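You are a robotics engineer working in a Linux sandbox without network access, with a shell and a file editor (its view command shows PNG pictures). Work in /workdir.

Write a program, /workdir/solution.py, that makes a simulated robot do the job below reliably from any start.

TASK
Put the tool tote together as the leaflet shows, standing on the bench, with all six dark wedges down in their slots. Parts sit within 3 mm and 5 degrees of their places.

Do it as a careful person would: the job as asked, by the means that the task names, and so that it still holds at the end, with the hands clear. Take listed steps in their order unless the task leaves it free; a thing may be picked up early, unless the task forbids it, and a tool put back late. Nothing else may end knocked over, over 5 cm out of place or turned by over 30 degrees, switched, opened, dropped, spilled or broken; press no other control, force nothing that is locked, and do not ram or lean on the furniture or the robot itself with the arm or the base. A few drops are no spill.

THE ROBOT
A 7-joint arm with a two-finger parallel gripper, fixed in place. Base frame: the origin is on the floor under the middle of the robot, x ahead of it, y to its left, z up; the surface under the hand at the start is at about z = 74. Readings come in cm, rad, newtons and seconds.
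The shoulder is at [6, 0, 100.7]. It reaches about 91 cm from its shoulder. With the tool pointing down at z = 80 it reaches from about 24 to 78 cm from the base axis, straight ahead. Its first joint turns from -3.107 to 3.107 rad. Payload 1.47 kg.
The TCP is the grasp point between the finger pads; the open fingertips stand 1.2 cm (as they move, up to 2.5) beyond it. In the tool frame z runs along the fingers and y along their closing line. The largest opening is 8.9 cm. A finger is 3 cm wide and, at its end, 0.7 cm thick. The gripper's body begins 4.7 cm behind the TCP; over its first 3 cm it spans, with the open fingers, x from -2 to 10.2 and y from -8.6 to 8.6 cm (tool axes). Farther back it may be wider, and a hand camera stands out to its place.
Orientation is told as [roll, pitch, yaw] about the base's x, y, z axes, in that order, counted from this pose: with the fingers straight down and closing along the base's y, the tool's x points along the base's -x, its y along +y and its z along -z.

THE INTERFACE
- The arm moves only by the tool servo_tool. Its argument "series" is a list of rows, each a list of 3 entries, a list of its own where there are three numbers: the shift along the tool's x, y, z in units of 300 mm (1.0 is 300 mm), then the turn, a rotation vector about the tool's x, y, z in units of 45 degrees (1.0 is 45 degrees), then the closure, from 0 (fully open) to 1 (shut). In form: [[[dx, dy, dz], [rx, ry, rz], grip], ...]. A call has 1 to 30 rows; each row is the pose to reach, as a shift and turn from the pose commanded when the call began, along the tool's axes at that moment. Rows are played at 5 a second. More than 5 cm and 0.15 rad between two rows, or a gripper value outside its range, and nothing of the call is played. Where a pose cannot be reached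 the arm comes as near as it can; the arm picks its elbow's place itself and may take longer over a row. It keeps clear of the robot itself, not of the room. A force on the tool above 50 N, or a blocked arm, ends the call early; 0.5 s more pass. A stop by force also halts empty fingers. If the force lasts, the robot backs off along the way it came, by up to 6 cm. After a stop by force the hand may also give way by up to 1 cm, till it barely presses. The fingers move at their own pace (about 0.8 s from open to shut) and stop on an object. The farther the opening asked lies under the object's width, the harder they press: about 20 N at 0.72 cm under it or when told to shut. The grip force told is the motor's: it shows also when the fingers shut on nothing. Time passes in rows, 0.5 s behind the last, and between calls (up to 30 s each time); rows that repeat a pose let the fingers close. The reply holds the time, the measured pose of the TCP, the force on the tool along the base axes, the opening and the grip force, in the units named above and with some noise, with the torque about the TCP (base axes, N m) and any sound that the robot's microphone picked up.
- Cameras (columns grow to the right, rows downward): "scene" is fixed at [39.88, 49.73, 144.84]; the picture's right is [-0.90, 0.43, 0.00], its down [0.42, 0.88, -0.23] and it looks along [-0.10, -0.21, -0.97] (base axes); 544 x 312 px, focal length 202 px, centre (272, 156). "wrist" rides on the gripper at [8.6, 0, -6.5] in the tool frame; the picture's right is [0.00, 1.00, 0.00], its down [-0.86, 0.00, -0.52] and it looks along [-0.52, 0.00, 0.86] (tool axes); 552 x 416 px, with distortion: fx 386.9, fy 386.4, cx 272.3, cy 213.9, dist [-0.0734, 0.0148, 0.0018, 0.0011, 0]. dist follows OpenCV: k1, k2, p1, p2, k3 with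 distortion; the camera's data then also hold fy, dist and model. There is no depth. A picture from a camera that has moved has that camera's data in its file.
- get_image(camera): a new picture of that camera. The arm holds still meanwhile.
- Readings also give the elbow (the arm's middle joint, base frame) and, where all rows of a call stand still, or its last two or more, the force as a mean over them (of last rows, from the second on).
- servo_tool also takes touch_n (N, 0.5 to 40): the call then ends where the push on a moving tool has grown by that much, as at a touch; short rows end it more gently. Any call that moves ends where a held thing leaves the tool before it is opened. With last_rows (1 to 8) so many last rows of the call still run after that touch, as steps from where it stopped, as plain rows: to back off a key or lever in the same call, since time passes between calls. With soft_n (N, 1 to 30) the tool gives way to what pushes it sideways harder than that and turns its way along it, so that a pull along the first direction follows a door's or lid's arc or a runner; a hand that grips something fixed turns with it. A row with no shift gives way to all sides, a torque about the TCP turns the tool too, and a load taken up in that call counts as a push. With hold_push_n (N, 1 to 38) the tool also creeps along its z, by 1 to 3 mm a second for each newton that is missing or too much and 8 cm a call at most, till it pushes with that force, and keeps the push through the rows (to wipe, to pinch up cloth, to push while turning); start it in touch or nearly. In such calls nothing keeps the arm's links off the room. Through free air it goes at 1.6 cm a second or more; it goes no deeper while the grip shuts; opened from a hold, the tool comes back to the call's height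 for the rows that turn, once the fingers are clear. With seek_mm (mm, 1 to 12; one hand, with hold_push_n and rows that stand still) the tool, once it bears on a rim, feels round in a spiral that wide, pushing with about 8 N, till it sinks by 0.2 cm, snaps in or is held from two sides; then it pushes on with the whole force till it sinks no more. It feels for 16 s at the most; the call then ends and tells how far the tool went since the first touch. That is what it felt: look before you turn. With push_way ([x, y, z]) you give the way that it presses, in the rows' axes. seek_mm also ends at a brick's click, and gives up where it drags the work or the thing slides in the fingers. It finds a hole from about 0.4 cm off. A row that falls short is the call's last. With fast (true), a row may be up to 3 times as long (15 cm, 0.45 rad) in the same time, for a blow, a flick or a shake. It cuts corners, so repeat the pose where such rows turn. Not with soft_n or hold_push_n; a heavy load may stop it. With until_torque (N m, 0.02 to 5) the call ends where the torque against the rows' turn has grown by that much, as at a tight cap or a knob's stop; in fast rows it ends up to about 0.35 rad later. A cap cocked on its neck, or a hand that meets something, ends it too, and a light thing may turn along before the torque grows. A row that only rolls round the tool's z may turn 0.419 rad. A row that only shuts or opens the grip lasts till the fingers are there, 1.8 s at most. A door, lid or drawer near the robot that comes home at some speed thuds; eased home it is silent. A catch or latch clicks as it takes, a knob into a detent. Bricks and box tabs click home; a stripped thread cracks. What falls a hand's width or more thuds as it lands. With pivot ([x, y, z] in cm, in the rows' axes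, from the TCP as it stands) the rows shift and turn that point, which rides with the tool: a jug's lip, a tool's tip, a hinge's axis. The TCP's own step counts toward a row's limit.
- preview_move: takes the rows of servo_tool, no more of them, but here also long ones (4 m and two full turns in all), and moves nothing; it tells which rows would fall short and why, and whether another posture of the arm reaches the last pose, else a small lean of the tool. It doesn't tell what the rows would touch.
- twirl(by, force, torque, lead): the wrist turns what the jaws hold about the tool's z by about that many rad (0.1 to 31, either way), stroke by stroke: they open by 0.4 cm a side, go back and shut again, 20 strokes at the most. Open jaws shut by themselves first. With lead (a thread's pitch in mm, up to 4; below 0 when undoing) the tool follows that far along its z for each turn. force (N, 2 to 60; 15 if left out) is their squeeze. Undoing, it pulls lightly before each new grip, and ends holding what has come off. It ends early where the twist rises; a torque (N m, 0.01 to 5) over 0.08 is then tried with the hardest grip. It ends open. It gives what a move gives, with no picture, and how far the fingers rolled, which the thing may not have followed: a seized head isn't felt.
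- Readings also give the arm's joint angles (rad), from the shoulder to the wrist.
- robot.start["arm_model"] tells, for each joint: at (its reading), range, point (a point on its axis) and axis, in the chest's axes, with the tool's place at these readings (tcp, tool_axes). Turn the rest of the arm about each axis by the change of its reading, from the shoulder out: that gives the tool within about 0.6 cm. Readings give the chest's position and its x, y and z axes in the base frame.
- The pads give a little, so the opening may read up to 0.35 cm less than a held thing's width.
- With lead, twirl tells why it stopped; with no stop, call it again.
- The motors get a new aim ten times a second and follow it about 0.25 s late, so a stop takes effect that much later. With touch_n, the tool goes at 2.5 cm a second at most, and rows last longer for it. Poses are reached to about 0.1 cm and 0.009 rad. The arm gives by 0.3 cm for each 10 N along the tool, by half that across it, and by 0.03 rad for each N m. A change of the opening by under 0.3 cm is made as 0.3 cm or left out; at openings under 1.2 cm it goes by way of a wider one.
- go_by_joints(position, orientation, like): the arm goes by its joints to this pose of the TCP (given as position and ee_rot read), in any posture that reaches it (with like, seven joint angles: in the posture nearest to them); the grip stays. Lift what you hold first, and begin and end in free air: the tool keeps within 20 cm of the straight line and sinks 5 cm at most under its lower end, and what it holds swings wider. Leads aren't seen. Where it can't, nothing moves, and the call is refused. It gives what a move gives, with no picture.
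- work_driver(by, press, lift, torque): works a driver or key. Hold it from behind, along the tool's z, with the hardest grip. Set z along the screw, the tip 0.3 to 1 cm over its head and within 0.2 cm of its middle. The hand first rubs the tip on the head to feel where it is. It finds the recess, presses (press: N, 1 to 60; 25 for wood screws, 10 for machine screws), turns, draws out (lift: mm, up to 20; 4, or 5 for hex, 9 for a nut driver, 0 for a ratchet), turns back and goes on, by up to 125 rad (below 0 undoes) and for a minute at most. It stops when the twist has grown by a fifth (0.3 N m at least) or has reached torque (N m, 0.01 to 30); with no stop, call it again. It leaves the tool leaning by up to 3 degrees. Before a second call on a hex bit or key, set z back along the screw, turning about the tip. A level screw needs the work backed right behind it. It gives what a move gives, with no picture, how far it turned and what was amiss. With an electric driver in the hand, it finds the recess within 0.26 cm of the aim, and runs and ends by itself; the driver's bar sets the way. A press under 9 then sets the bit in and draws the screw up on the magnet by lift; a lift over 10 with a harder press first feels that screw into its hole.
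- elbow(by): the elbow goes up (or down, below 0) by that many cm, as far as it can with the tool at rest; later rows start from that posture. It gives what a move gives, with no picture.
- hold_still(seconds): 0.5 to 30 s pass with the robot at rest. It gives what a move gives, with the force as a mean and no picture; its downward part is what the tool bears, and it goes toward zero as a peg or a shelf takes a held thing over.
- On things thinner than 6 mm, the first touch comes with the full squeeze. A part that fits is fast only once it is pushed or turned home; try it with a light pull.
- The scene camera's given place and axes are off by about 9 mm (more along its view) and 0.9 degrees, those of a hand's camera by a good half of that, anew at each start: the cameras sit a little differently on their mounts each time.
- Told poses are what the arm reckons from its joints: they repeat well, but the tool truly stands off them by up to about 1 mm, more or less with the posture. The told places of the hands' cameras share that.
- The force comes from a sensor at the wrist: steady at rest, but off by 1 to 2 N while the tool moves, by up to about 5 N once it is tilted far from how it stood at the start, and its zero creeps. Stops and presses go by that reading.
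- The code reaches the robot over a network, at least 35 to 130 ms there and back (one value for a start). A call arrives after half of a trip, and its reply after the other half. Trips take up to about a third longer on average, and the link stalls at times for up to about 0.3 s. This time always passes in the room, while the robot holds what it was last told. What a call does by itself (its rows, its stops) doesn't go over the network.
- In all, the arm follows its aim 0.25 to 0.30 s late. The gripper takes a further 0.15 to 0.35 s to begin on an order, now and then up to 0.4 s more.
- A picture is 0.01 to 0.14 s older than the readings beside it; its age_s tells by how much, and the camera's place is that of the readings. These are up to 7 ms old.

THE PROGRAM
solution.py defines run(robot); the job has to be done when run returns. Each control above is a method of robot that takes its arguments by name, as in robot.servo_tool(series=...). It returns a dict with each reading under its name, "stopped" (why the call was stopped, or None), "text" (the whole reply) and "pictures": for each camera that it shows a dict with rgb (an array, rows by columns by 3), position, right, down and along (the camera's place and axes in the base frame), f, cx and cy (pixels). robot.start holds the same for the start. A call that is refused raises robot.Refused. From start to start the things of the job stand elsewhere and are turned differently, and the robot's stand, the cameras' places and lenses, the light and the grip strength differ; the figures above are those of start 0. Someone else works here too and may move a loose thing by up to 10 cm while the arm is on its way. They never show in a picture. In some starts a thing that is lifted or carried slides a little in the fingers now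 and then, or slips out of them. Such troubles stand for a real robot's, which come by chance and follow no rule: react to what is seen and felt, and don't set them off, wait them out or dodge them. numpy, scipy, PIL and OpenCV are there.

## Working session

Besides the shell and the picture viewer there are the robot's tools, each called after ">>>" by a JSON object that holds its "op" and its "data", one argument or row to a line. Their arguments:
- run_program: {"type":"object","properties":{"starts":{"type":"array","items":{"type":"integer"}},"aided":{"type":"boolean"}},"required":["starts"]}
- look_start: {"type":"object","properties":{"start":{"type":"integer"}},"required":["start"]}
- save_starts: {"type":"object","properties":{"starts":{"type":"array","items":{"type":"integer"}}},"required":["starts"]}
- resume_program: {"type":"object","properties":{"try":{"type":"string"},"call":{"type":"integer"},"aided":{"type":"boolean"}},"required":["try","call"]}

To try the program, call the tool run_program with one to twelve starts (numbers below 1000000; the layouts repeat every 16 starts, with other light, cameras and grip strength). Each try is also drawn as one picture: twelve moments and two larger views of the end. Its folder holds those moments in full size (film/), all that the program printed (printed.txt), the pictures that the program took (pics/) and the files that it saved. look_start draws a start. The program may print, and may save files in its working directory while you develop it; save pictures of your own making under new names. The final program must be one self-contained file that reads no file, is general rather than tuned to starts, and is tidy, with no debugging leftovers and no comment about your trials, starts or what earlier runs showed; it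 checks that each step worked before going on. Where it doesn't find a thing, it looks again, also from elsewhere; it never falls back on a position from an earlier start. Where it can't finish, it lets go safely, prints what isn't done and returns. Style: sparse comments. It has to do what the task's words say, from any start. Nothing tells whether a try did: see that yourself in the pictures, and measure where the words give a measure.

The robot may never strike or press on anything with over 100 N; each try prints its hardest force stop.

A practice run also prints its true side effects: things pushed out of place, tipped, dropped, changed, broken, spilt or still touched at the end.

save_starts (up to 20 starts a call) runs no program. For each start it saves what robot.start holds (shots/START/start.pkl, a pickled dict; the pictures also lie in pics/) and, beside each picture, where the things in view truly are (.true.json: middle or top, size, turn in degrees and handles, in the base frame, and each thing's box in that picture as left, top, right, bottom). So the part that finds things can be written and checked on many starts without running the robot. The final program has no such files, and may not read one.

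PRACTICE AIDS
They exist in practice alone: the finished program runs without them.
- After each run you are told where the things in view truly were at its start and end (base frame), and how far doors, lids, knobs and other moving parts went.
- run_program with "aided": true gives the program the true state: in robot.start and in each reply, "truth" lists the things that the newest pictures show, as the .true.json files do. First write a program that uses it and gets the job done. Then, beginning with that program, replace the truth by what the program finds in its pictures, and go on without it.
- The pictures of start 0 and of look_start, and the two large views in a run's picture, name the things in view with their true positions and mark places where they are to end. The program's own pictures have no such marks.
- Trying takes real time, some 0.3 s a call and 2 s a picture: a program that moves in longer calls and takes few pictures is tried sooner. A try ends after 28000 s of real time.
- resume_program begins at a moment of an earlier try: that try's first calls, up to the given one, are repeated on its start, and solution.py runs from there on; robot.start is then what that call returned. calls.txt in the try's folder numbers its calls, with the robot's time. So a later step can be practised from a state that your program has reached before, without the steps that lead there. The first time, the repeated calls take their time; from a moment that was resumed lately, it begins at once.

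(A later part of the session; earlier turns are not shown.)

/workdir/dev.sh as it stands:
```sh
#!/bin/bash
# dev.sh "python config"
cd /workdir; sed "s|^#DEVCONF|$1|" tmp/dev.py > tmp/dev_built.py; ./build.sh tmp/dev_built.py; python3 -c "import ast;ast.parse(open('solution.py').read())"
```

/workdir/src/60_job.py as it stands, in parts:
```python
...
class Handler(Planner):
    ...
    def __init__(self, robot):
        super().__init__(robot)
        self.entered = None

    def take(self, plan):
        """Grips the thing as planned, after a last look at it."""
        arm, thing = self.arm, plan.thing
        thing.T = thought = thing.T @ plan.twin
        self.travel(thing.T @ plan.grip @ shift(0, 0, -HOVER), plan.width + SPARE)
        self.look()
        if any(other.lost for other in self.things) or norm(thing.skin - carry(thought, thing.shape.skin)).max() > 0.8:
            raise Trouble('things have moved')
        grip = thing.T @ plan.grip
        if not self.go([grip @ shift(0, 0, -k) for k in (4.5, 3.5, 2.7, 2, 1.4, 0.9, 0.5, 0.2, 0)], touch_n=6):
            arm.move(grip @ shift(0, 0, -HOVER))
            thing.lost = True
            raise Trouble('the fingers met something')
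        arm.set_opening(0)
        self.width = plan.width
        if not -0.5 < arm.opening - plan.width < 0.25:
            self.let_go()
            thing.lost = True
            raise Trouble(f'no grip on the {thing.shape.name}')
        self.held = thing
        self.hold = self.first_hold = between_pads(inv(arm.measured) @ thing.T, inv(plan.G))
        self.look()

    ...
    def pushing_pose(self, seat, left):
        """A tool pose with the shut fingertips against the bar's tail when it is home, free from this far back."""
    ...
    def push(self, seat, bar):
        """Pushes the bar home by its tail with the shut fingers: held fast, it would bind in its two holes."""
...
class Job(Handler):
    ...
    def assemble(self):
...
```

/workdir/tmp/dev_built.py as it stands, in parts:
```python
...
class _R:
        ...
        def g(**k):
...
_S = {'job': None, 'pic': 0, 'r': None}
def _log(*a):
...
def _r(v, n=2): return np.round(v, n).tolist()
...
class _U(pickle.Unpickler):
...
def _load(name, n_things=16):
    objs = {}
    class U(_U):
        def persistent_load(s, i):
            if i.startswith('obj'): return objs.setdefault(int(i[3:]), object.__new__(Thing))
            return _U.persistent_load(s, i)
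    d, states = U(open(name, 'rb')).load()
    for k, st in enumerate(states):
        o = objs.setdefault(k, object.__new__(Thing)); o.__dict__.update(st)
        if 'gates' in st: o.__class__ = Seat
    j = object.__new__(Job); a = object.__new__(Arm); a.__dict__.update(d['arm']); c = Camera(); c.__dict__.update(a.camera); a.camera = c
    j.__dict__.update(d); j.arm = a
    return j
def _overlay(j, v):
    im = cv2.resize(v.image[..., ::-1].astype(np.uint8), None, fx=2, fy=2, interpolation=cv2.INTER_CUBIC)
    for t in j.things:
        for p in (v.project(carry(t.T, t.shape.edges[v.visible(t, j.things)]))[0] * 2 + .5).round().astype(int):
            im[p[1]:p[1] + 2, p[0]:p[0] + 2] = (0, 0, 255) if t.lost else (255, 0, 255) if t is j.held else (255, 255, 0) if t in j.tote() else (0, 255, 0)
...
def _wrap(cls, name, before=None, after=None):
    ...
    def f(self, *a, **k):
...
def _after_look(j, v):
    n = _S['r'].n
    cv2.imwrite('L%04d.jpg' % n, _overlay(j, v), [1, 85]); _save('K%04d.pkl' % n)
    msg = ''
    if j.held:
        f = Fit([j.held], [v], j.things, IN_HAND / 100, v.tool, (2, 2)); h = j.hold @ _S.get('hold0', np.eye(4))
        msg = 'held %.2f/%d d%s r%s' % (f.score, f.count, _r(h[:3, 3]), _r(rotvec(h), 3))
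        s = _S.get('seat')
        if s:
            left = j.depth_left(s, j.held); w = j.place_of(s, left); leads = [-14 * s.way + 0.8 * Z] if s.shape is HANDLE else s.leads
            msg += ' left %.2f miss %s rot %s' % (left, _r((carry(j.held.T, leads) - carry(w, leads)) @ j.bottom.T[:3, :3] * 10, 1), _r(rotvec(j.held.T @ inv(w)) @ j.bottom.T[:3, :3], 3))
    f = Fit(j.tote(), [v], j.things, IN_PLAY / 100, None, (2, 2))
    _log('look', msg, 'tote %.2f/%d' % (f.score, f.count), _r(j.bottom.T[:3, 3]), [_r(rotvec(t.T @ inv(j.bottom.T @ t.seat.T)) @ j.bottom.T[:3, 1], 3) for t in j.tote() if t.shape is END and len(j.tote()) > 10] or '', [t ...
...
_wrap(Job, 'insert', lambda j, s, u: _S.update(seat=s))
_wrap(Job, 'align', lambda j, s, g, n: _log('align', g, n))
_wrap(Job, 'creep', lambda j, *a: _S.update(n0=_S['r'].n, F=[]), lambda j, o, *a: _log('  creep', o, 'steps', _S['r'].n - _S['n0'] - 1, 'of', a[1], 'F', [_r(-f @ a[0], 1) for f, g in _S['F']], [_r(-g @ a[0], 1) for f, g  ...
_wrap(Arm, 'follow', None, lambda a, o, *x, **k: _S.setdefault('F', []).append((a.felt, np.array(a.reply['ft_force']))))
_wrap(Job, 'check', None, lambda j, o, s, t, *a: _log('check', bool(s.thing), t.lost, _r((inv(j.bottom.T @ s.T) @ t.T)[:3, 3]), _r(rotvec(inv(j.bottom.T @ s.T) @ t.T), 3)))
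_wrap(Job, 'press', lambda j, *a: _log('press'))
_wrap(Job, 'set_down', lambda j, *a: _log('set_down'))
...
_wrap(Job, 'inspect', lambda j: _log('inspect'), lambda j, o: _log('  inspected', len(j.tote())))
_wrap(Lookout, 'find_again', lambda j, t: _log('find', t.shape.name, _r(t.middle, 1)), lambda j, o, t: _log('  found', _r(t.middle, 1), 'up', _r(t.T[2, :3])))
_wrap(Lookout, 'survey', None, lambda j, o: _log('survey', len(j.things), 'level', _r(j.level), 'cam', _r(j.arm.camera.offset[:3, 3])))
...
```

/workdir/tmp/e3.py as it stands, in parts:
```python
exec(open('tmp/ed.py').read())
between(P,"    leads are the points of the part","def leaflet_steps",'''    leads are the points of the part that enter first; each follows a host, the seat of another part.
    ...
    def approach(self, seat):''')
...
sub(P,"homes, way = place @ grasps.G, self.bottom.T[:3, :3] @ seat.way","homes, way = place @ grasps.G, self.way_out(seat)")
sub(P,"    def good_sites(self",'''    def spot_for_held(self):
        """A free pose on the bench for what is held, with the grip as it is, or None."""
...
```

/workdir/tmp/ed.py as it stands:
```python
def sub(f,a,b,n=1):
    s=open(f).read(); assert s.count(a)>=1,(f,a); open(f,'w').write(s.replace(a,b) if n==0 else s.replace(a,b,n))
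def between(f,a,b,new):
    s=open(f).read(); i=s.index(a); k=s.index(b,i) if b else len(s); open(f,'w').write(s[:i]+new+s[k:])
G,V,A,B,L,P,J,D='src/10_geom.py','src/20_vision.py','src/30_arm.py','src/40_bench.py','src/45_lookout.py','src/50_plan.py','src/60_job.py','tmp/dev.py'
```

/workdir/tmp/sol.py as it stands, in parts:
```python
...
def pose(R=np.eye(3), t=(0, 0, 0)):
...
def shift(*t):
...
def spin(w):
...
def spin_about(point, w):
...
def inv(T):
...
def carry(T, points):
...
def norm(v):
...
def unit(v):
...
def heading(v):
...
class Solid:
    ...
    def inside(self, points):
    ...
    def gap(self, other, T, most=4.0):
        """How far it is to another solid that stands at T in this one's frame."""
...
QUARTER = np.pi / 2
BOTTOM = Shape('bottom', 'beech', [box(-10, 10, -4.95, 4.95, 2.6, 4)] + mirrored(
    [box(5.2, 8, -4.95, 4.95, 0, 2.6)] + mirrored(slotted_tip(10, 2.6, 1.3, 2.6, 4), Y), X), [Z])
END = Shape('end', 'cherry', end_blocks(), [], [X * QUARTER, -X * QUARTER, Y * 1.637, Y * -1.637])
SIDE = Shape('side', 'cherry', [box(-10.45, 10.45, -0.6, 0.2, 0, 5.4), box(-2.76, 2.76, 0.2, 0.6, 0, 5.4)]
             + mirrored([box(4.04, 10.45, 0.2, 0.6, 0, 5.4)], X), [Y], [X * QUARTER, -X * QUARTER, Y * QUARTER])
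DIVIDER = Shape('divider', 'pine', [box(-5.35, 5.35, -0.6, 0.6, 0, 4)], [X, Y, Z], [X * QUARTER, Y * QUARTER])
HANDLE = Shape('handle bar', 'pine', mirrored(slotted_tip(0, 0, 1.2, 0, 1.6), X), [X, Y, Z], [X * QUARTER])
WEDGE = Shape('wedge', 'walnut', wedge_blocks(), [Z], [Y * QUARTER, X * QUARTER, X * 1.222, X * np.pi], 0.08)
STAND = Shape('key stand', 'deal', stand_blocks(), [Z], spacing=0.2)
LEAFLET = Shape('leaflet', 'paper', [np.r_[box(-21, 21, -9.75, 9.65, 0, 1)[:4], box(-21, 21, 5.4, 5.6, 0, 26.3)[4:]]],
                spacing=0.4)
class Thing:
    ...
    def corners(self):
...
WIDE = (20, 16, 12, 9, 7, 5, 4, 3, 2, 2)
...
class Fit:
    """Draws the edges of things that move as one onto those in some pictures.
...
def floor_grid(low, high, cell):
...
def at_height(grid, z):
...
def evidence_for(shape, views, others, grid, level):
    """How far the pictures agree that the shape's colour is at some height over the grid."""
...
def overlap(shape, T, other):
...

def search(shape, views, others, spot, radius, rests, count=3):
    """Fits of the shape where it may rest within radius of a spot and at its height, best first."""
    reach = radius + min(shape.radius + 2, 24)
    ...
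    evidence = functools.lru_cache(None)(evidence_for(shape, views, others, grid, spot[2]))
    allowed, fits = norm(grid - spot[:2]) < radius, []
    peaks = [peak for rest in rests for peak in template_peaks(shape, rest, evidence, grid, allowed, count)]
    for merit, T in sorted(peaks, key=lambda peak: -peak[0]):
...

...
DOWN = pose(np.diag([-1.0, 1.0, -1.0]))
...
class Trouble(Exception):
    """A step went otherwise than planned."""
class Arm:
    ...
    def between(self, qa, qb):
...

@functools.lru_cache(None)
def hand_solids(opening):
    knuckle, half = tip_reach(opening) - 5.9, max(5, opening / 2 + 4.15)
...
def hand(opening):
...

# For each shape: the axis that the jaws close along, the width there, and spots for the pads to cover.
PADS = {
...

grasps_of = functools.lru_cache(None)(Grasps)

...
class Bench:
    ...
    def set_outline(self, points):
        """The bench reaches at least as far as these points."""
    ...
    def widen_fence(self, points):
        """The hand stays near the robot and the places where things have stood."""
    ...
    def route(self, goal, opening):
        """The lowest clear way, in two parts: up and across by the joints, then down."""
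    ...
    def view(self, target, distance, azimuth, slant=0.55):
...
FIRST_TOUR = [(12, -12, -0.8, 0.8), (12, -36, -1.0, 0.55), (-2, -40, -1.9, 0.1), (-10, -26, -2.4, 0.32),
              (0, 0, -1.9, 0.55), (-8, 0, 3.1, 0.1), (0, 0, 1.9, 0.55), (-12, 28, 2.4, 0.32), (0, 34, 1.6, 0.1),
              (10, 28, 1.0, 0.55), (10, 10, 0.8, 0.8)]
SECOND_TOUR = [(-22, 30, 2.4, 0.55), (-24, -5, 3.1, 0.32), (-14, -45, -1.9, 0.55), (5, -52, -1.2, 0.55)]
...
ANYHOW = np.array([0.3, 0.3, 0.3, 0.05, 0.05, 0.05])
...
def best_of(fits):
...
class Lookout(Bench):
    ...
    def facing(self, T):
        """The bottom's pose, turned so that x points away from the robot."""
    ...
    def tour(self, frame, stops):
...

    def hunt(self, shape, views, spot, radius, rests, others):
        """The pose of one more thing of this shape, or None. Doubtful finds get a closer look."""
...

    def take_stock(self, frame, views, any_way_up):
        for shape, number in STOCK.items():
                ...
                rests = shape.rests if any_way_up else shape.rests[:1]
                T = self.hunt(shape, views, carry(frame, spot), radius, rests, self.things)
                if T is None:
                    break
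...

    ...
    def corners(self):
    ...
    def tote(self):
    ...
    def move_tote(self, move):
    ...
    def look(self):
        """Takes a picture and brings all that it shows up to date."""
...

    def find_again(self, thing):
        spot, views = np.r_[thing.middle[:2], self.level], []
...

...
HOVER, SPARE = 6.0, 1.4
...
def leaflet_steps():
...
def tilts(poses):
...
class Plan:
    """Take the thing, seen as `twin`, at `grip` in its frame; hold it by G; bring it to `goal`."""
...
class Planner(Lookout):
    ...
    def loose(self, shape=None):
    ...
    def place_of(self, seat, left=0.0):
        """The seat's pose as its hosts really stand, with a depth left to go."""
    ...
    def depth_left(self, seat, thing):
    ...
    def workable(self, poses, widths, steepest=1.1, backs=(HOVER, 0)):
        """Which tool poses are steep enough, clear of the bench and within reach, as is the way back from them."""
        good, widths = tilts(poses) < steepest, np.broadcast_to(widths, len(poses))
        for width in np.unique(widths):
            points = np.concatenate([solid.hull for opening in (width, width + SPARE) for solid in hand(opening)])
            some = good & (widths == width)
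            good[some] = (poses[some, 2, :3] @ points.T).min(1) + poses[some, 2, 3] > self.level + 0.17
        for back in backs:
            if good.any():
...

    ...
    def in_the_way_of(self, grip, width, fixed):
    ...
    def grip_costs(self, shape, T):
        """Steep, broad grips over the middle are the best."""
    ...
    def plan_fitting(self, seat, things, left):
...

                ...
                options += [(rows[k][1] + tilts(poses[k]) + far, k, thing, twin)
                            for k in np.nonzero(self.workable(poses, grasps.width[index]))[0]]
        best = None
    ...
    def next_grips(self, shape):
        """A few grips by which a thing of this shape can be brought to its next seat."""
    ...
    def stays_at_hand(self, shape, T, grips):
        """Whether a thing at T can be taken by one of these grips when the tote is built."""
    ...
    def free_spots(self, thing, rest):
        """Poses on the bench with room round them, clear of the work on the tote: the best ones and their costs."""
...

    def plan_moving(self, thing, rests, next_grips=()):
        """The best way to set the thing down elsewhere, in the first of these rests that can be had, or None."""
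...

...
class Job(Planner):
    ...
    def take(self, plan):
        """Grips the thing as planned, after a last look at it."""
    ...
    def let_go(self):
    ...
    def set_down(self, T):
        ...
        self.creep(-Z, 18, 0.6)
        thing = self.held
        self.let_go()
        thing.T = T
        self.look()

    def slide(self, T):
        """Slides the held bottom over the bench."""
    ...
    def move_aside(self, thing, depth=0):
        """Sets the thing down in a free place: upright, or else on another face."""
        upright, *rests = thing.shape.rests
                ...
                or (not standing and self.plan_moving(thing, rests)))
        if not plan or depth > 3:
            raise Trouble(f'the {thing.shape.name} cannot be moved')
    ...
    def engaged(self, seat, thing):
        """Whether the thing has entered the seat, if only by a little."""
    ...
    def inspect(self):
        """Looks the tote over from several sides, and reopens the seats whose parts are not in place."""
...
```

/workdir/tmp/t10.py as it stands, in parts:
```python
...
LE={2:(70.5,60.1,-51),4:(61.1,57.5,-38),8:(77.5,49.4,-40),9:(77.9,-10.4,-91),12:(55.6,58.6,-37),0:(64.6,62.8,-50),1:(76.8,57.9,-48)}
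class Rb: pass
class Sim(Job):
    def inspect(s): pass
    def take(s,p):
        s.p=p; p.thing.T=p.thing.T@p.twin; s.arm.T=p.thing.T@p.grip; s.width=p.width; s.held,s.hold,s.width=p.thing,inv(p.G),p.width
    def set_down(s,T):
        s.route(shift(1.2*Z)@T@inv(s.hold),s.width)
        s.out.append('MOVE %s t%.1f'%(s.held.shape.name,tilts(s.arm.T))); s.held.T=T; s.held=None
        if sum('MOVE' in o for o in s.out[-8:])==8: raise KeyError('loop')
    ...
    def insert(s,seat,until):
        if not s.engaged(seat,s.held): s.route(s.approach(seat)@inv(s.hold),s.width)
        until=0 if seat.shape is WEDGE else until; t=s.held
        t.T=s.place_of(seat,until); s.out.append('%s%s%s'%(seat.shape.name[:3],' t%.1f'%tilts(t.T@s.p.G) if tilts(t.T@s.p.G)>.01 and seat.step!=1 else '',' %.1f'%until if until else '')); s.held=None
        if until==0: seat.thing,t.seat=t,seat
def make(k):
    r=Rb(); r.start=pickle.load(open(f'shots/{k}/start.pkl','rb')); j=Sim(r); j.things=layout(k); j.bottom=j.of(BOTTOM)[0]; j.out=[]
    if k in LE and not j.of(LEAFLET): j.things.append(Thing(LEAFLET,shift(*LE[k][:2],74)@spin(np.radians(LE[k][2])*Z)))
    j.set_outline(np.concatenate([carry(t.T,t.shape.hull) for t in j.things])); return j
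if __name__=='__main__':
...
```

```bash
cd /workdir; cat > tmp/e4.py <<'EOF'
exec(open('tmp/ed.py').read())
sub(G,"[X, Y, Z], [X * QUARTER])\nWEDGE","[X, Y, Z],\n               [X * QUARTER, Y * QUARTER])\nWEDGE")
between(A,"# For each shape: the axis","grasps_of =",'''# For each shape: the axis that the jaws close along, the width there, spots for the pads to cover,
# and whether a corner of the pads may have to do, as on things that lie flat.
PADS = {
    BOTTOM: [(Y, 2.6, [(x, y, 3.3) for x in (12.5, -12.5) for y in (2.6, -2.6)], False)],
    END: [(X, 1.4, [(0, 0, 14.6), (0, 5, 7), (0, -5, 7)], False), (Z, 1.2, [(1.35, 0, 0.6), (-1.35, 0, 0.6)], True)],
    SIDE: [(Y, 1.2, [(x, 0, z) for x in (0, -1.3, 1.3, -6, 6, -8.8, 8.8) for z in (1.5, 3.9)], False),
           (Z, 5.4, [(x, 0, 2.7) for x in (0, -6, 6)], True)],
    DIVIDER: [(Y, 1.2, [(x, 0, z) for x in (0, -3.8, 3.8) for z in (1.4, 2.6)], False),
              (Z, 4, [(x, 0, 2) for x in (0, -3.8, 3.8)], True)],
    HANDLE: [(Y, 2.4, [(x, 0, 0.8) for x in np.linspace(-12, 12, 17)], False),
             (Y, 2.4, [(0, 0, 0.8)], True), (Z, 1.6, [(x, 0, 0.8) for x in (0, -6, 6)], False)],
    WEDGE: [(Y, 2.4, [(0, 0, 3.2)], True), (X, 1.2, [(0, 0, 3.2)], True)],
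}
FULL_BITES = [(0, bite) for bite in (1.4, 0.9, 0.55, 0.3, 0.1)]
CORNER_BITES = list(itertools.product((0, -0.6, 0.6, -0.9, 0.9, -1.2, 1.2), (1.2, 0.8, 0.4, 0.25, 0.1, -0.05, -0.2)))


class Grasps:
    """The ways to hold a shape: tool poses in its frame, with their widths and the pads' area on it."""

    def __init__(self, shape):
        pad = at_height(floor_grid((-1.35, -1.1), (1.4, 2.3), 0.18), 0)[..., [0, 2, 1]].reshape(-1, 3)
        turns, found = np.linspace(0, 2 * np.pi, 48 if shape is WEDGE else 24, endpoint=False), []
        for (axis, width, spots, corner), sign, turn in itertools.product(PADS[shape], (1, -1), turns):
            ahead = carry(spin(turn * axis), np.roll(axis, 1))
            R = np.c_[np.cross(sign * axis, ahead), sign * axis, ahead]
            for spot, (aside, bite) in itertools.product(spots, CORNER_BITES if corner else FULL_BITES):
                G = pose(R, spot) @ shift(aside, 0, bite - 2.35)
                area = 0.18 ** 2 * min(shape.inside(carry(G, pad + y * (width / 2 - 0.1) * Y)).sum() for y in (1, -1))
                if (area > (0.5 if corner else 1.2) and hand(width)[1].gap(shape, inv(G), 0.4) >= 0.4
                        and hand(width + 0.4)[0].gap(shape, inv(G), 0.1) >= 0.1):
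                    found.append((G, width, area))
        self.G, self.width, self.area = map(np.array, zip(*found))


''')
sub(P,"@functools.lru_cache(None)\ndef clear_grips",'''def usable(poses, widths, level, steepest=1.1):
    """Which tool poses are steep enough and clear of the bench."""
    good, widths = tilts(poses) < steepest, np.broadcast_to(widths, len(poses))
    for width in np.unique(widths):
        points = np.concatenate([solid.hull for opening in (width, width + SPARE) for solid in hand(opening)])
        some = good & (widths == width)
        good[some] = (poses[some, 2, :3] @ points.T).min(1) + poses[some, 2, 3] > level + 0.17
    return good


@functools.lru_cache(None)
def ways_up(shape):
    """The rests from which a shape can be stood upright in one or two moves, each with the best grips to begin."""
    grasps, chain, rests = grasps_of(shape), [], dict(enumerate(shape.rests))
    done = [rests.pop(0)]
    for _ in range(2):
        onward = np.any([usable(rest @ twin @ grasps.G, grasps.width, 0) for rest in done for twin in shape.twins], 0)
        for k, rest in list(rests.items()):
            grips = np.nonzero(onward & usable(rest @ grasps.G, grasps.width, 0))[0]
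            if len(grips):
                chain.append((rests.pop(k), list(grips[np.argsort(-grasps.area[grips])[:16]])))
        done += [rest for rest, _ in chain]
    return chain


@functools.lru_cache(None)
def clear_grips''')
between(P,"        good, widths = tilts(poses) < steepest, np.broadcast_to(widths, len(poses))\n        for width in np.unique(widths):\n            points","        for back in backs:","        good = usable(poses, widths, self.level, steepest)\n")
sub(P,'"""Which tool poses are steep enough, clear of the bench and within reach, as is the way back from them."""','"""Which tool poses are usable and within reach, as is the way back from them."""')
sub(P,"self.workable(poses, grasps.width[index]))[0]]","self.workable(poses, grasps.width[index], 0.8))[0]]")
between(P,"    def plan_moving(self","    def spot_for_held",'''    def plan_moving(self, thing, rest, next_grips):
        """The best way to set the thing down elsewhere in this rest, within reach of some such grips, or None."""
        shape, grasps = thing.shape, grasps_of(thing.shape)
        spots, spot_costs = self.free_spots(thing, rest)
        suits = functools.lru_cache(None)(lambda k: not next_grips or self.stays_at_hand(shape, spots[k], next_grips))
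        fitting = np.nonzero(usable(rest @ grasps.G, grasps.width, 0))[0]
        for angle in (0, 0.2, -0.2, 0.4, -0.4) if len(spots) else ():
            skew, options, best = spin_about(1.5 * Z, angle * X), [], None
            for twin in shape.twins:
                costs = self.grip_costs(shape, thing.T @ twin) + tilts(rest @ grasps.G) ** 2
                good = self.workable(thing.T @ twin @ grasps.G[fitting] @ skew, grasps.width[fitting])
                options += [(costs[i], i, twin) for i in fitting[good]]
            for cost, i, twin in sorted(options, key=lambda option: option[0])[:400]:
                if best and cost + spot_costs[0] > best.cost - 0.4:
                    break
                G, width = grasps.G[i], grasps.width[i]
                here = self.in_the_way_of(thing.T @ twin @ G @ skew, width, [thing, *self.tote()])
                for k in np.nonzero(self.workable(spots @ G, width))[0][:60] if here is not None else ():
                    if suits(k) and self.in_the_way_of(spots[k] @ G, width, self.tote()) in (set(), {thing}):
                        plan = Plan(thing, twin, G, width, spots[k], cost + spot_costs[k], here, skew)
                        best = plan if best is None or plan.cost < best.cost else best
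                        break
            if best:
                return best

''')
between(J,'        """Sets the thing down in a free place: upright',"        if not plan or depth",'''        """Sets the thing down in a free place: upright, or else on a face from which it can be stood upright."""
        upright = thing.shape.rests[0]
        aims = [(upright, self.next_grips(thing.shape)), (upright, ()), *ways_up(thing.shape)]
        plan = next(filter(None, (self.plan_moving(thing, *aim) for aim in aims)), None)
''')
# C
sub(V,"def search(shape, views",'''def tumbled_poses(shape, views, others, spot, radius, count=5):
    """Poses at any height and any way up in which the shape fills a space that has its colour in the pictures."""
    cell, reach, dice = 0.25 if shape is WEDGE else 0.4, radius + shape.radius, np.random.default_rng(0)
    grid = floor_grid(spot[:2] - reach, spot[:2] + reach, cell)
    evidence = evidence_for(shape, views, others, grid, spot[2])
    space = np.pad(np.array([evidence((k + 0.5) * cell).T for k in range(int(22 / cell))]).transpose(1, 2, 0) ** 3, 1)
    origin = np.r_[grid[0, 0] - cell, spot[2] - cell / 2]
    cells = np.argwhere(space > 0.1)
    for other in others:
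        near = cells[norm(origin + cells * cell - other.middle) < other.shape.radius]
        space[tuple(near[other.shape.inside(carry(inv(other.T), origin + near * cell))].T)] = 0
    cells = np.argwhere(space >= 0.5 * space.max())
    points = 0.95 * (dice.permutation(shape.skin)[:60] - shape.middle)

    def filled(middles, turns):
        index = ((middles[:, None] + points @ turns.transpose(0, 2, 1) - origin) / cell).round().astype(int)
        return space[tuple(np.clip(index, 0, np.array(space.shape) - 1).T)].mean(0)

    middles, turns = origin + dice.choice(cells, 20000) * cell, Rotation.random(20000, dice).as_matrix()
    scores = filled(middles, turns)
    for step in np.geomspace(1.2, 0.1, 80):
        keep = np.argsort(-scores)[:400]
        middles, turns, scores = middles[keep], turns[keep], scores[keep]
        sways = dice.normal(0, step, (400, 3)) / np.maximum(1, norm(np.cross(points[:, None], np.eye(3))).max(0))
        moved = middles + dice.normal(0, step / 2, (400, 3)), turns @ Rotation.from_rotvec(sways).as_matrix()
        better = filled(*moved) > scores
        middles[better], turns[better] = moved[0][better], moved[1][better]
        scores = filled(middles, turns)
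    found = []
    for k in np.argsort(-scores):
        T = pose(turns[k], middles[k]) @ shift(-shape.middle)
        if len(found) < count and all(norm(carry(T @ twin, shape.hull) - carry(other, shape.hull)).max() > 1
                                      for other in found for twin in shape.twins):
            found.append(T)
    return found


def search(shape, views''')
between(L,"    def hunt(self","    def take_stock",'''    def hunt(self, shape, views, find):
        """The pose of one more thing of this shape among the fits that find(views) gives, or None.

        Doubtful finds get a closer look.
        """
        for k in range(4):
            fits = find(views)
            if shape is LEAFLET:
                ahead = unit(self.bottom.middle - self.arm.shoulder)
                return next((fit.T for fit in fits if fit.score > 0.25 and fit.T[:3, 1] @ ahead > 0.4), None)
            top = max((fit.score for fit in fits), default=0)
            if top < (0.35 if k < 3 else 0.55):
                return None
            fit = best_of(fit for fit in fits if fit.score > top - 0.08)
            if k == 3 or (fit.score > 0.72 and fit.count > 8 * shape.radius + 40):
                return fit.T
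            middle = carry(fit.T, shape.middle)
            views += self.view(middle, 36, heading(middle - self.arm.shoulder) + (1.6, -1.6, 0)[k], 0.2)

''')
sub(L,"                T = self.hunt(shape, views, carry(frame, spot), radius, rests, self.things)\n",
"                T = self.hunt(shape, views, lambda views: search(shape, views, self.things, carry(frame, spot), radius, rests))\n")
sub(V,"def search(shape, views, others, spot, radius, rests, count=3):","def search(shape, views, others, spot, radius, rests):")
sub(V,"    peaks = [peak for rest in rests","    count = 12 if len(rests) == 1 else 3\n    peaks = [peak for rest in rests")
between(L,"    def find_again(self",None,'''    def candidates(self, shape, guesses, spot, radius, views):
        """Fits of the shape at some guessed poses, on the bench round a spot, and failing these, anywhere near it."""
        others = [other for other in self.things if not other.lost]

        def fitted(poses):
            fits = (Fit([Thing(shape, T)], views, others, ANYHOW, shift(carry(T, shape.middle)), WIDE) for T in poses)
            return [fit for fit in fits if fit.count > 20 and carry(fit.T, shape.hull)[:, 2].min() > self.level - 0.3
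                    and all(overlap(shape, fit.T, other) < 0.25 for other in others)]

        fits = search(shape, views, others, spot, radius, shape.rests) + fitted(guesses)
        if shape is not BOTTOM and radius < 30 and all(fit.score < 0.75 for fit in fits):
            poses = tumbled_poses(shape, views, others, spot, min(radius, 18))
            flips = [spin_about(shape.middle, np.pi * axis) for axis in (X, Y, Z) if len(shape.twins) < 4]
            fits += fitted(poses + [T @ flip for T in poses[:1] for flip in flips])
        return fits

    def find_again(self, thing, guesses):
        spot, views = np.r_[thing.middle[:2], self.level], []
        azimuth, frame = heading(spot - self.arm.shoulder), self.facing(self.bottom.T)
        guesses = [T for T in guesses if norm(T[:3, 3] - spot) < 25]
        if thing.corners[:, 2].min() > self.level + 0.3:
            guesses.append(thing.T)
        self.floor = 18 if thing.shape in (END, BOTTOM) else 7
        try:
            for radius, turns in ((15, (1.5, -1.5, 0)), (28, (2.4, -2.4, 0.7)), (70, ())):
                for turn in turns:
                    views += self.view(spot + 2 * Z, 34 if radius < 20 else 44, azimuth + turn, 0.45)
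                if not turns:
                    views += self.tour(frame, FIRST_TOUR + SECOND_TOUR)
                T = self.hunt(thing.shape, views, functools.partial(self.candidates, thing.shape, guesses, spot, radius))
                if T is not None:
                    break
            else:
                raise Trouble(f'a {thing.shape.name} is not to be seen')
        finally:
            self.floor = 0
        if thing is self.bottom:
            self.move_tote(max((T @ twin @ inv(thing.T) for twin in BOTTOM.twins), key=np.trace))
        else:
            thing.T = T
        thing.lost = False
        self.widen_fence(thing.corners)
''')
sub(J,'''        thing = self.held
        self.let_go()
        thing.T = T
        self.look()
''','''        thing = self.held
        self.let_go()
        thing.T = T
        self.look()
        thing.lost |= thing.shape is SIDE and self.fallen and abs(T[2, 2]) > 0.9  # which face has the grooves shows best now
''')
sub(J,"        self.held = thing\n","        self.held, self.fallen = thing, abs(thing.T[2, 2]) < 0.9\n")
sub(J,"        self.entered = None\n\n    def take","        self.entered, self.fallen = None, False\n\n    def take")
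# dev
sub(D,"lambda j, s, g, n: _log('align', g, n))","lambda j, s, g: _log('align', g, s.misses))")
sub(D,"j.depth_left(s, j.held)","j.depth_left(s, j.held.T)")
sub(D,"lambda j, t: _log('find', t.shape.name, _r(t.middle, 1)), lambda j, o, t:","lambda j, t, g: _log('find', t.shape.name, _r(t.middle, 1)), lambda j, o, t, g:")
sub(D,"_wrap(Job, 'press',","_wrap(Job, 'push', lambda j, s, b: _log('push', _r(j.depth_left(s, b.T))))\n_wrap(Job, 'withdraw', lambda j, *a: _log('withdraw'))\n_wrap(Lookout, 'candidates', None, lambda j, o, *a: _log('  cand', [(_r(f.score), int(f.count), _r(carry(f.T, a[0].middle), 1), _r(f.T[2, :3], 1)) for f in sorted(o, key=lambda f: -f.score)[:3]], 'cpu', round(time.process_time())))\n_wrap(Job, 'press',")
sub(D,", [_r(-g @ a[0], 1) for f, g in _S['F']]))","))")
sub(D,"'of', a[1],","'of', _r(a[1]),")
sub(D,"    f = Fit(j.tote(), [v]","    s = j.steps[4][0]\n    for t in j.loose(HANDLE):\n        if t is not j.held and len(j.tote()) > 10 and j.engaged(s, t.T): msg += ' bar left %.2f' % j.depth_left(s, t.T)\n    f = Fit(j.tote(), [v]")
sub(D,"    j.__dict__.update(d); j.arm = a\n","""    j.__dict__.update(d); j.arm = a
    if not hasattr(j, 'dice'):
        j.dice, j.unrest, j.fallen = np.random.default_rng(0), 0, False; j.visited = np.r_[j.outline, a.shoulder[None, :2]]
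    for s, new in zip(sum(j.steps, []), sum(leaflet_steps(), [])):
        for k in 'short', 'rise', 'stance', 'misses': setattr(s, k, getattr(new, k))
""")
sub('tmp/t10.py',"s.engaged(seat,s.held)","s.engaged(seat,s.held.T)")
sub('tmp/t10.py',"    def inspect(s): pass\n","    def inspect(s): pass\n    def look(s): pass\n    def push(s,seat,t):\n        T=s.pushing_pose(seat,3.8); s.out.append('push t%.1f'%tilts(T)); t.T=s.place_of(seat); seat.thing,t.seat=t,seat\n")
sub('tmp/t10.py',"    def take(s,p):\n        s.p=p; p.thing.T=p.thing.T@p.twin;","    def take(s,p):\n        s.p=p; p.thing.T=p.thing.T@p.twin; s.route(p.thing.T@p.grip@shift(0,0,-HOVER),p.width+SPARE);")
sub('tmp/t10.py',"s.held.T=T; s.held=None","s.held.T=T; s.held=None; s.arm.T=T@inv(s.hold)@shift(0,0,-HOVER)")
sub('tmp/t10.py',"        if until==0: seat.thing","        s.arm.T=t.T@inv(s.hold)@shift(0,0,-HOVER)\n        if until==0: seat.thing")
sub('tmp/t10.py',"j.set_outline(","j.arm.T=shift(42,10,109)@DOWN; j.set_outline(")
EOF
python3 tmp/e4.py; ./dev.sh "MAX_TROUBLE=5"; cat > tmp/a9.py <<'EOF'
from sol import *
import time
for s in END,SIDE,DIVIDER,HANDLE,WEDGE:
    t=time.time(); g=grasps_of(s); print(s.name,len(g.G),'%.1fs'%(time.time()-t))
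    for rest,grips in ways_up(s): print('   up',rest[2,:3].round(2),len(grips),g.area[grips].round(1)[[0,-1]],set(g.width[grips]),tilts(rest@g.G[grips]).round(1)[:6])
EOF
python3 tmp/a9.py
```

```text
end 480 5.3s
   up [0. 1. 0.] 16 [6.5 5.6] {np.float64(1.4)} [0.5 0.5 0.5 0.5 0.5 0.5]
   up [ 0. -1.  0.] 16 [6.5 5.6] {np.float64(1.4)} [0.5 0.5 0.5 0.5 0.5 0.5]
   up [-1.    0.   -0.07] 6 [0.6 0.6] {np.float64(1.2)} [1.  1.  0.5 0.5 1.  1. ]
   up [ 1.    0.   -0.07] 6 [0.6 0.6] {np.float64(1.2)} [1.  1.  0.5 0.5 1.  1. ]
side 5878 3.8s
   up [-1.  0.  0.] 16 [8.5 8.1] {np.float64(1.2)} [1. 1. 1. 1. 1. 1.]
   up [0. 1. 0.] 16 [1.5 1.4] {np.float64(5.4)} [0.5 0.5 0.5 0.5 0.5 0.5]
   up [ 0. -1.  0.] 16 [1.5 1.4] {np.float64(5.4)} [0.5 0.5 0.5 0.5 0.5 0.5]
divider 6476 1.5s
   up [-1.  0.  0.] 16 [8.9 7.6] {np.float64(1.2)} [1. 1. 1. 1. 1. 1.]
   up [0. 1. 0.] 16 [1.1 1. ] {np.float64(4.0)} [0.5 0.5 0.5 0.5 0.5 0.5]
handle bar 3560 3.4s
   up [-1.  0.  0.] 16 [1.8 1.6] {np.float64(2.4)} [0.5 0.5 0.8 1.  1.  0.8]
   up [0. 1. 0.] 8 [3.9 3.9] {np.float64(1.6)} [0.5 0.5 0.5 0.5 0.5 0.5]
wedge 9168 2.3s
   up [-1.  0.  0.] 16 [0.8 0.5] {np.float64(2.4)} [0.5 1.  0.5 0.9 0.5 0.7]
   up [0. 1. 0.] 16 [3.4 2.6] {np.float64(1.2)} [0.9 1.  0.9 1.  0.5 0.5]
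   up [0.   0.94 0.34] 16 [4.3 3.4] {np.float64(1.2)} [0.2 0.3 0.2 0.3 1.  0.2]
   up [ 0.  0. -1.] 2 [2.9 2.9] {np.float64(1.2)} [1. 1.]
```

```bash
cd /workdir; export OMP_NUM_THREADS=1 OPENBLAS_NUM_THREADS=1; (timeout 560 python3 tmp/t10.py 0 1 2 3 4 5 6 7 > tmp/o1.txt 2>&1 &) ; timeout 560 python3 tmp/t10.py 8 9 10 11 12 13 14 15 > tmp/o2.txt 2>&1; sleep 15; cat tmp/o1.txt tmp/o2.txt | cut -c1-330
```

```text
Trying again: no clear way.
Trying again: no clear way.
Trying again: no clear way.
Trying again: no clear way.
Trying again: no clear way.
Trying again: no clear way.
Trying again: no clear way.
Trying again: no clear way.
Trying again: no clear way.
Trying again: no clear way.
Trying again: no clear way.
Trying again: no clear way.
Trying again: no clear way.
Trying again: no clear way.
Trying again: no clear way.
Trying again: no clear way.
Trying again: no clear way.
Trying again: no clear way.
Trying again: no clear way.
Trying again: no clear way.
Trying again: no clear way.
Trying again: no clear way.
Trying again: no clear way.
Trying again: no clear way.
Trying again: no clear way.
0 38 
Trying again: no clear way.
Trying again: no clear way.
Trying again: no clear way.
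Trying again: no clear way.
Trying again: no clear way.
Trying again: no clear way.
Trying again: no clear way.
Trying again: no clear way.
Trying again: no clear way.
Trying again: no clear way.
Trying again: no clear way.
Trying again: no clear way.
Trying again: no clear way.
Trying again: no clear way.
Trying again: no clear way.
Trying again: no clear way.
Trying again: no clear way.
Trying again: no clear way.
Trying again: no clear way.
Trying again: no clear way.
Trying again: no clear way.
Trying again: no clear way.
Trying again: no clear way.
Trying again: no clear way.
Trying again: no clear way.
1 35 
Trying again: no clear way.
Trying again: no clear way.
Trying again: no clear way.
Trying again: no clear way.
Trying again: no clear way.
Trying again: no clear way.
Trying again: no clear way.
Trying again: no clear way.
Trying again: no clear way.
Trying again: no clear way.
Trying again: no clear way.
Trying again: no clear way.
Trying again: no clear way.
Trying again: no clear way.
Trying again: no clear way.
Trying again: no clear way.
Trying again: no clear way.
Trying again: no clear way.
Trying again: no clear way.
Trying again: no clear way.
Trying again: no clear way.
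Trying again: no clear way.
Trying again: no clear way.
Trying again: no clear way.
Trying again: no clear way.
2 40 
Trying again: no clear way.
Trying again: no clear way.
Trying again: no clear way.
Trying again: no clear way.
Trying again: no clear way.
Trying again: no clear way.
Trying again: no clear way.
Trying again: no clear way.
Trying again: no clear way.
Trying again: no clear way.
Trying again: no clear way.
Trying again: no clear way.
Trying again: no clear way.
Trying again: no clear way.
Trying again: no clear way.
Trying again: no clear way.
Trying again: no clear way.
Trying again: no clear way.
Trying again: no clear way.
Trying again: no clear way.
Trying again: no clear way.
Trying again: no clear way.
Trying again: no clear way.
Trying again: no clear way.
Trying again: no clear way.
3 18 
Trying again: no clear way.
Trying again: no clear way.
Trying again: no clear way.
Trying again: no clear way.
Trying again: no clear way.
Trying again: no clear way.
Trying again: no clear way.
Trying again: no clear way.
Trying again: no clear way.
Trying again: no clear way.
Trying again: no clear way.
Trying again: no clear way.
Trying again: no clear way.
Trying again: no clear way.
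Trying again: no clear way.
Trying again: no clear way.
Trying again: no clear way.
Trying again: no clear way.
Trying again: no clear way.
Trying again: no clear way.
Trying again: no clear way.
Trying again: no clear way.
Trying again: no clear way.
Trying again: no clear way.
Trying again: no clear way.
4 41 
Trying again: no clear way.
Trying again: no clear way.
Trying again: no clear way.
Trying again: no clear way.
Trying again: no clear way.
Trying again: no clear way.
Trying again: no clear way.
Trying again: no clear way.
Trying again: no clear way.
Trying again: no clear way.
Trying again: no clear way.
Trying again: no clear way.
Trying again: no clear way.
Trying again: no clear way.
Trying again: no clear way.
Trying again: no clear way.
Trying again: no clear way.
Trying again: no clear way.
Trying again: no clear way.
Trying again: no clear way.
Trying again: no clear way.
Trying again: no clear way.
Trying again: no clear way.
Trying again: no clear way.
Trying again: no clear way.
5 29 
Trying again: no clear way.
Trying again: no clear way.
Trying again: no clear way.
Trying again: no clear way.
Trying again: no clear way.
Trying again: no clear way.
Trying again: no clear way.
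Trying again: no clear way.
Trying again: no clear way.
Trying again: no clear way.
Trying again: no clear way.
Trying again: no clear way.
Trying again: no clear way.
Trying again: no clear way.
Trying again: no clear way.
Trying again: no clear way.
Trying again: no clear way.
Trying again: no clear way.
Trying again: no clear way.
Trying again: no clear way.
Trying again: no clear way.
Trying again: no clear way.
Trying again: no clear way.
Trying again: no clear way.
Trying again: no clear way.
8 48 
Trying again: no clear way.
Trying again: no clear way.
Trying again: no clear way.
Trying again: no clear way.
Trying again: no clear way.
Trying again: no clear way.
Trying again: no clear way.
Trying again: no clear way.
Trying again: no clear way.
Trying again: no clear way.
Trying again: no clear way.
Trying again: no clear way.
Trying again: no clear way.
Trying again: no clear way.
Trying again: no clear way.
Trying again: no clear way.
Trying again: no clear way.
Trying again: no clear way.
Trying again: no clear way.
Trying again: no clear way.
Trying again: no clear way.
Trying again: no clear way.
Trying again: no clear way.
Trying again: no clear way.
Trying again: no clear way.
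9 51 
Trying again: no clear way.
Trying again: no clear way.
Trying again: no clear way.
Trying again: no clear way.
Trying again: no clear way.
Trying again: no clear way.
Trying again: no clear way.
Trying again: no clear way.
Trying again: no clear way.
Trying again: no clear way.
Trying again: no clear way.
Trying again: no clear way.
Trying again: no clear way.
Trying again: no clear way.
Trying again: no clear way.
Trying again: no clear way.
Trying again: no clear way.
Trying again: no clear way.
Trying again: no clear way.
Trying again: no clear way.
Trying again: no clear way.
Trying again: no clear way.
Trying again: no clear way.
Trying again: no clear way.
Trying again: no clear way.
10 34 
Trying again: no clear way.
Trying again: no clear way.
Trying again: no clear way.
Trying again: no clear way.
Trying again: no clear way.
Trying again: no clear way.
Trying again: no clear way.
Trying again: no clear way.
Trying again: no clear way.
Trying again: no clear way.
Trying again: no clear way.
Trying again: no clear way.
Trying again: no clear way.
Trying again: no clear way.
Trying again: no clear way.
Trying again: no clear way.
Trying again: no clear way.
Trying again: no clear way.
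Trying again: no clear way.
Trying again: no clear way.
Trying again: no clear way.
Trying again: no clear way.
Trying again: no clear way.
Trying again: no clear way.
Trying again: no clear way.
11 15 
Trying again: no clear way.
Trying again: no clear way.
Trying again: no clear way.
Trying again: no clear way.
Trying again: no clear way.
Trying again: no clear way.
Trying again: no clear way.
Trying again: no clear way.
Trying again: no clear way.
Trying again: no clear way.
Trying again: no clear way.
Trying again: no clear way.
Trying again: no clear way.
Trying again: no clear way.
Trying again: no clear way.
Trying again: no clear way.
Trying again: no clear way.
Trying again: no clear way.
Trying again: no clear way.
Trying again: no clear way.
Trying again: no clear way.
Trying again: no clear way.
Trying again: no clear way.
Trying again: no clear way.
Trying again: no clear way.
12 13 
Trying again: no clear way.
Trying again: no clear way.
Trying again: no clear way.
Trying again: no clear way.
Trying again: no clear way.
Trying again: no clear way.
Trying again: no clear way.
Trying again: no clear way.
Trying again: no clear way.
Trying again: no clear way.
Trying again: no clear way.
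Trying again: no clear way.
Trying again: no clear way.
Trying again: no clear way.
Trying again: no clear way.
Trying again: no clear way.
Trying again: no clear way.
Trying again: no clear way.
Trying again: no clear way.
Trying again: no clear way.
Trying again: no clear way.
Trying again: no clear way.
Trying again: no clear way.
Trying again: no clear way.
Trying again: no clear way.
13 12 
Trying again: no clear way.
Trying again: no clear way.
Trying again: no clear way.
Trying again: no clear way.
Trying again: no clear way.
Trying again: no clear way.
Trying again: no clear way.
Trying again: no clear way.
Trying again: no clear way.
Trying again: no clear way.
Trying again: no clear way.
Trying again: no clear way.
Trying again: no clear way.
Trying again: no clear way.
Trying again: no clear way.
Trying again: no clear way.
Trying again: no clear way.
Trying again: no clear way.
Trying again: no clear way.
Trying again: no clear way.
Trying again: no clear way.
Trying again: no clear way.
Trying again: no clear way.
Trying again: no clear way.
Trying again: no clear way.
14 16 
Trying again: no clear way.
Trying again: no clear way.
Trying again: no clear way.
Trying again: no clear way.
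Trying again: no clear way.
Trying again: no clear way.
Trying again: no clear way.
Trying again: no clear way.
Trying again: no clear way.
Trying again: no clear way.
Trying again: no clear way.
Trying again: no clear way.
Trying again: no clear way.
Trying again: no clear way.
Trying again: no clear way.
Trying again: no clear way.
Trying again: no clear way.
Trying again: no clear way.
Trying again: no clear way.
Trying again: no clear way.
Trying again: no clear way.
Trying again: no clear way.
Trying again: no clear way.
Trying again: no clear way.
Trying again: no clear way.
15 10 
```

```bash
cd /workdir; pkill -f t10.py; sed -i 's/j.arm.T=shift(42,10,109)@DOWN;/j.arm.T=shift(42,10,109)@spin(-0.9*Z)@DOWN;/' tmp/t10.py
python3 - <<'EOF'
exec(open('/workdir/tmp/ed.py').read())
sub('/workdir/tmp/t10.py',"class Rb: pass","class Rb: pass\nimport sol\nOUT=[]\ndef _pr(m):\n    OUT[0].append('!'+m[14:])\n    if sum(o[0]=='!' for o in OUT[0])>3: raise KeyError('troubles')\nsol.print=_pr")
sub('/workdir/tmp/t10.py',"j.out=[]","j.out=[]; OUT[:]=[j.out]")
EOF
export OMP_NUM_THREADS=1 OPENBLAS_NUM_THREADS=1; (timeout 560 python3 tmp/t10.py 0 1 2 3 4 5 6 7 > tmp/o1.txt 2>&1 &) ; timeout 560 python3 tmp/t10.py 8 9 10 11 12 13 14 15 > tmp/o2.txt 2>&1; sleep 15; cat tmp/o1.txt tmp/o2.txt | cut -c1-330 | sed 's/wed; wed; wed; wed/4w/' | head -40
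```

```text
0 34 MOVE divider t0.0; MOVE handle bar t0.0; end; end t0.3; 4w; sid; sid; div; div; han 20.8; han 4.6; han 3.0; push t0.0; wed; wed
1 9 MOVE handle bar t0.0; MOVE wedge t0.1; MOVE wedge t0.0; MOVE wedge t0.0; end; end t0.3; 4w; sid; sid; div; MOVE divider t0.3; div; han 20.8; han 4.6; han 3.0; push t0.0; wed; wed
2 12 SLIDE [-1.5 -0. ] 0.20; MOVE handle bar t0.0; MOVE wedge t0.0; MOVE wedge t0.0; end; MOVE wedge t0.0; end; 4w; sid; MOVE side t0.3; sid; div; MOVE divider t0.0; div; han 20.8; han 5.8; han 3.0; push t0.0; wed; wed
3 8 MOVE divider t0.0; MOVE handle bar t0.2; end; MOVE wedge t0.0; MOVE wedge t0.0; end; 4w; sid; sid; div; div; han 20.8; han 4.6; han 3.0; push t0.0; wed; wed
4 8 SLIDE [ 1.5 -1.5] 0.00; MOVE handle bar t0.0; MOVE wedge t0.0; MOVE wedge t0.0; MOVE wedge t0.0; end; end; 4w; sid; sid; div; div; han 20.8; han 4.6; han 3.0; push t0.0; wed; wed t0.3
5 8 MOVE handle bar t0.2; MOVE wedge t0.0; MOVE wedge t0.0; MOVE wedge t0.0; end; MOVE wedge t0.3; end; 4w; sid; sid; div; div; han 20.8; han 4.6; han 3.0; push t0.0; wed; wed
6 8 MOVE divider t0.0; MOVE handle bar t0.0; MOVE wedge t0.3; MOVE wedge t0.0; end; MOVE wedge t0.0; end; 4w; sid; sid; div; MOVE divider t0.3; div; han 20.8; han 4.6; han 3.0; push t0.0; wed; wed
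8 26 MOVE end t0.0; SLIDE [0. 0.] 0.30; MOVE handle bar t0.0; end; end t0.3; 4w; sid; sid; div; div; han 20.8; han 7.3; han 4.6; han 3.0; push t0.0; wed; wed
9 10 SLIDE [0. 0.] -0.20; MOVE handle bar t0.0; end; MOVE end t0.0; MOVE divider t0.0; end; 4w; sid; sid; div; div; han 20.8; han 4.6; han 3.0; push t0.0; wed; wed
10 10 MOVE handle bar t0.0; MOVE wedge t0.0; end; end; 4w; sid; MOVE side t0.3; sid; div; MOVE divider t0.5; div; han 20.8; han 4.6; han 3.0; push t0.0; wed; wed
11 5 MOVE handle bar t0.0; MOVE wedge t0.0; end; end; 4w; sid; sid; div; MOVE divider t0.3; div; han 20.8; han 4.6; han 3.0; push t0.0; wed; wed
12 4 MOVE handle bar t0.0; end; end; 4w; sid; sid; div; div; han 20.8; han 4.6; han 3.0; push t0.0; wed; wed
13 7 MOVE handle bar t0.0; MOVE wedge t0.0; MOVE wedge t0.0; MOVE wedge t0.0; end; end; 4w; sid; sid; div; MOVE divider t0.3; div; han 20.8; han 4.6; han 3.0; push t0.0; wed; wed
14 7 MOVE handle bar t0.0; MOVE wedge t0.0; MOVE wedge t0.0; MOVE wedge t0.0; end; end; 4w; sid; sid; div; div; han 20.8; han 4.6; han 3.0; push t0.0; wed; wed
15 6 MOVE handle bar t0.0; MOVE wedge t0.0; end; end t0.3; 4w; sid; sid; MOVE divider t0.5; div; MOVE divider t0.5; div; han 20.8; han 4.6; han 3.0; push t0.0; wed; wed
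```

```bash
cd /workdir; tail -1 tmp/o1.txt | cut -c1-200; cat > tmp/t11.py <<'EOF'
# offline: a part lands on a random face near its way to the tote
from t10 import *
import copy
class Done(Exception): pass
def trial(k,step,seed):
    rng=np.random.default_rng(seed); j=make(k); ins=j.insert; st={}
    def insert(seat,until):
        if seat.step==step and 't' not in st:
            t=st['t']=j.held; j.held=None; j.out.clear(); sh=t.shape; a,b=t.middle,j.place_of(seat)[:3,3]
            r=rng.integers(1,len(sh.rests)-(sh in (SIDE,DIVIDER,HANDLE)))
            for _ in range(500):
                p=a+(b-a)*rng.random()**.6+rng.normal(0,4,3); T=shift(p[0],p[1],j.level)@spin(rng.random()*6.28*Z)@sh.rests[r]
                if all(o is t or sh.gap(o.shape,inv(T)@o.T,1)>0.05 for o in j.things): break
            t.T=T; j.widen_fence(t.corners); j.arm.T=j.approach(seat)@inv(j.hold)@shift(0,0,-8)
            st['d']='%s r%d gap %.1f dist %.0f'%(sh.name,r,min(sh.gap(o.shape,inv(T)@o.T,9) for o in j.tote()),norm((t.middle-j.arm.shoulder)[:2])); return
        if 't' in st and j.held is st['t']: raise Done
        ins(seat,until)
    j.insert=insert; t0=time.time(); res='FAIL'
    try: j.assemble()
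    except Done: res='ok'
    except (Trouble,KeyError) as e: pass
    print(k,seed,st.get('d'),res,round(time.time()-t0),'; '.join(o for o in j.out if o[0] in 'M!')[:150],flush=True)
if __name__=='__main__':
    for s in range(int(sys.argv[1]),int(sys.argv[2])): trial(s*7%16,[0,1,2,3,4,5,1][s%7],s)
EOF
export OMP_NUM_THREADS=1 OPENBLAS_NUM_THREADS=1; (timeout 500 python3 tmp/t11.py 0 21 > tmp/o1.txt 2>&1 &) ; timeout 500 python3 tmp/t11.py 21 42 > tmp/o2.txt 2>&1; sleep 20; cat tmp/o1.txt tmp/o2.txt | cut -c1-200| head -50
```

```text
7 7 MOVE side t0.0; MOVE divider t0.0; MOVE wedge t0.0; MOVE wedge t0.0; end; end t0.3; wed; wed; wed; wed; sid; MOVE side t0.3; sid; div; div; han 20.8; han 4.6; han 3.0; push t0.0; wed; wed
0 0 end r4 gap -0.7 dist 59 FAIL 28 !the end cannot be moved.; !the end cannot be moved.; !the end cannot be moved.; !the end cannot be moved.
7 1 wedge r2 gap 4.3 dist 48 ok 11 MOVE side t0.0; MOVE side t0.3; MOVE wedge t0.6
14 2 side r2 gap 3.7 dist 60 ok 11 MOVE side t0.0; MOVE side t0.8; MOVE side t0.8
5 3 divider r1 gap 9.0 dist 50 FAIL 19 MOVE divider t0.0; MOVE divider t0.0; MOVE divider t0.0; MOVE divider t0.0; MOVE divider t0.0; MOVE divider t0.0; MOVE divider t0.0; MOVE divider t0.0
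3 21 end r2 gap 2.9 dist 53 ok 24 MOVE wedge t0.0; MOVE wedge t0.0; MOVE end t0.5
10 22 wedge r4 gap 6.9 dist 47 ok 16 MOVE side t0.3; MOVE divider t0.5; MOVE wedge t0.0; MOVE wedge t1.0; MOVE wedge t0.5
Traceback (most recent call last):
  File "/workdir/tmp/t11.py", line 24, in <module>
    for s in range(int(sys.argv[1]),int(sys.argv[2])): trial(s*7%16,[0,1,2,3,4,5,1][s%7],s)
                                                       ~~~~~^^^^^^^^^^^^^^^^^^^^^^^^^^^^^^^
  File "/workdir/tmp/t11.py", line 19, in trial
    try: j.assemble()
         ~~~~~~~~~~^^
  File "/workdir/tmp/sol.py", line 1947, in assemble
    self.free_hand()
    ~~~~~~~~~~~~~~^^
  File "/workdir/tmp/sol.py", line 1929, in free_hand
    self.go(line(self.arm.T, shift(-height * Z) @ self.arm.T, 0.3), touch_n=3)
    ~~~~~~~^^^^^^^^^^^^^^^^^^^^^^^^^^^^^^^^^^^^^^^^^^^^^^^^^^^^^^^^^^^^^^^^^^^
  File "/workdir/tmp/sol.py", line 868, in go
    done = self.arm.follow(poses, opening, **options)
  File "/workdir/tmp/sol.py", line 709, in follow
    self.reply = self.robot.servo_tool(series=rows, **options)
                 ^^^^^^^^^^^^^^^^^^^^^
AttributeError: 'Rb' object has no attribute 'servo_tool'
```

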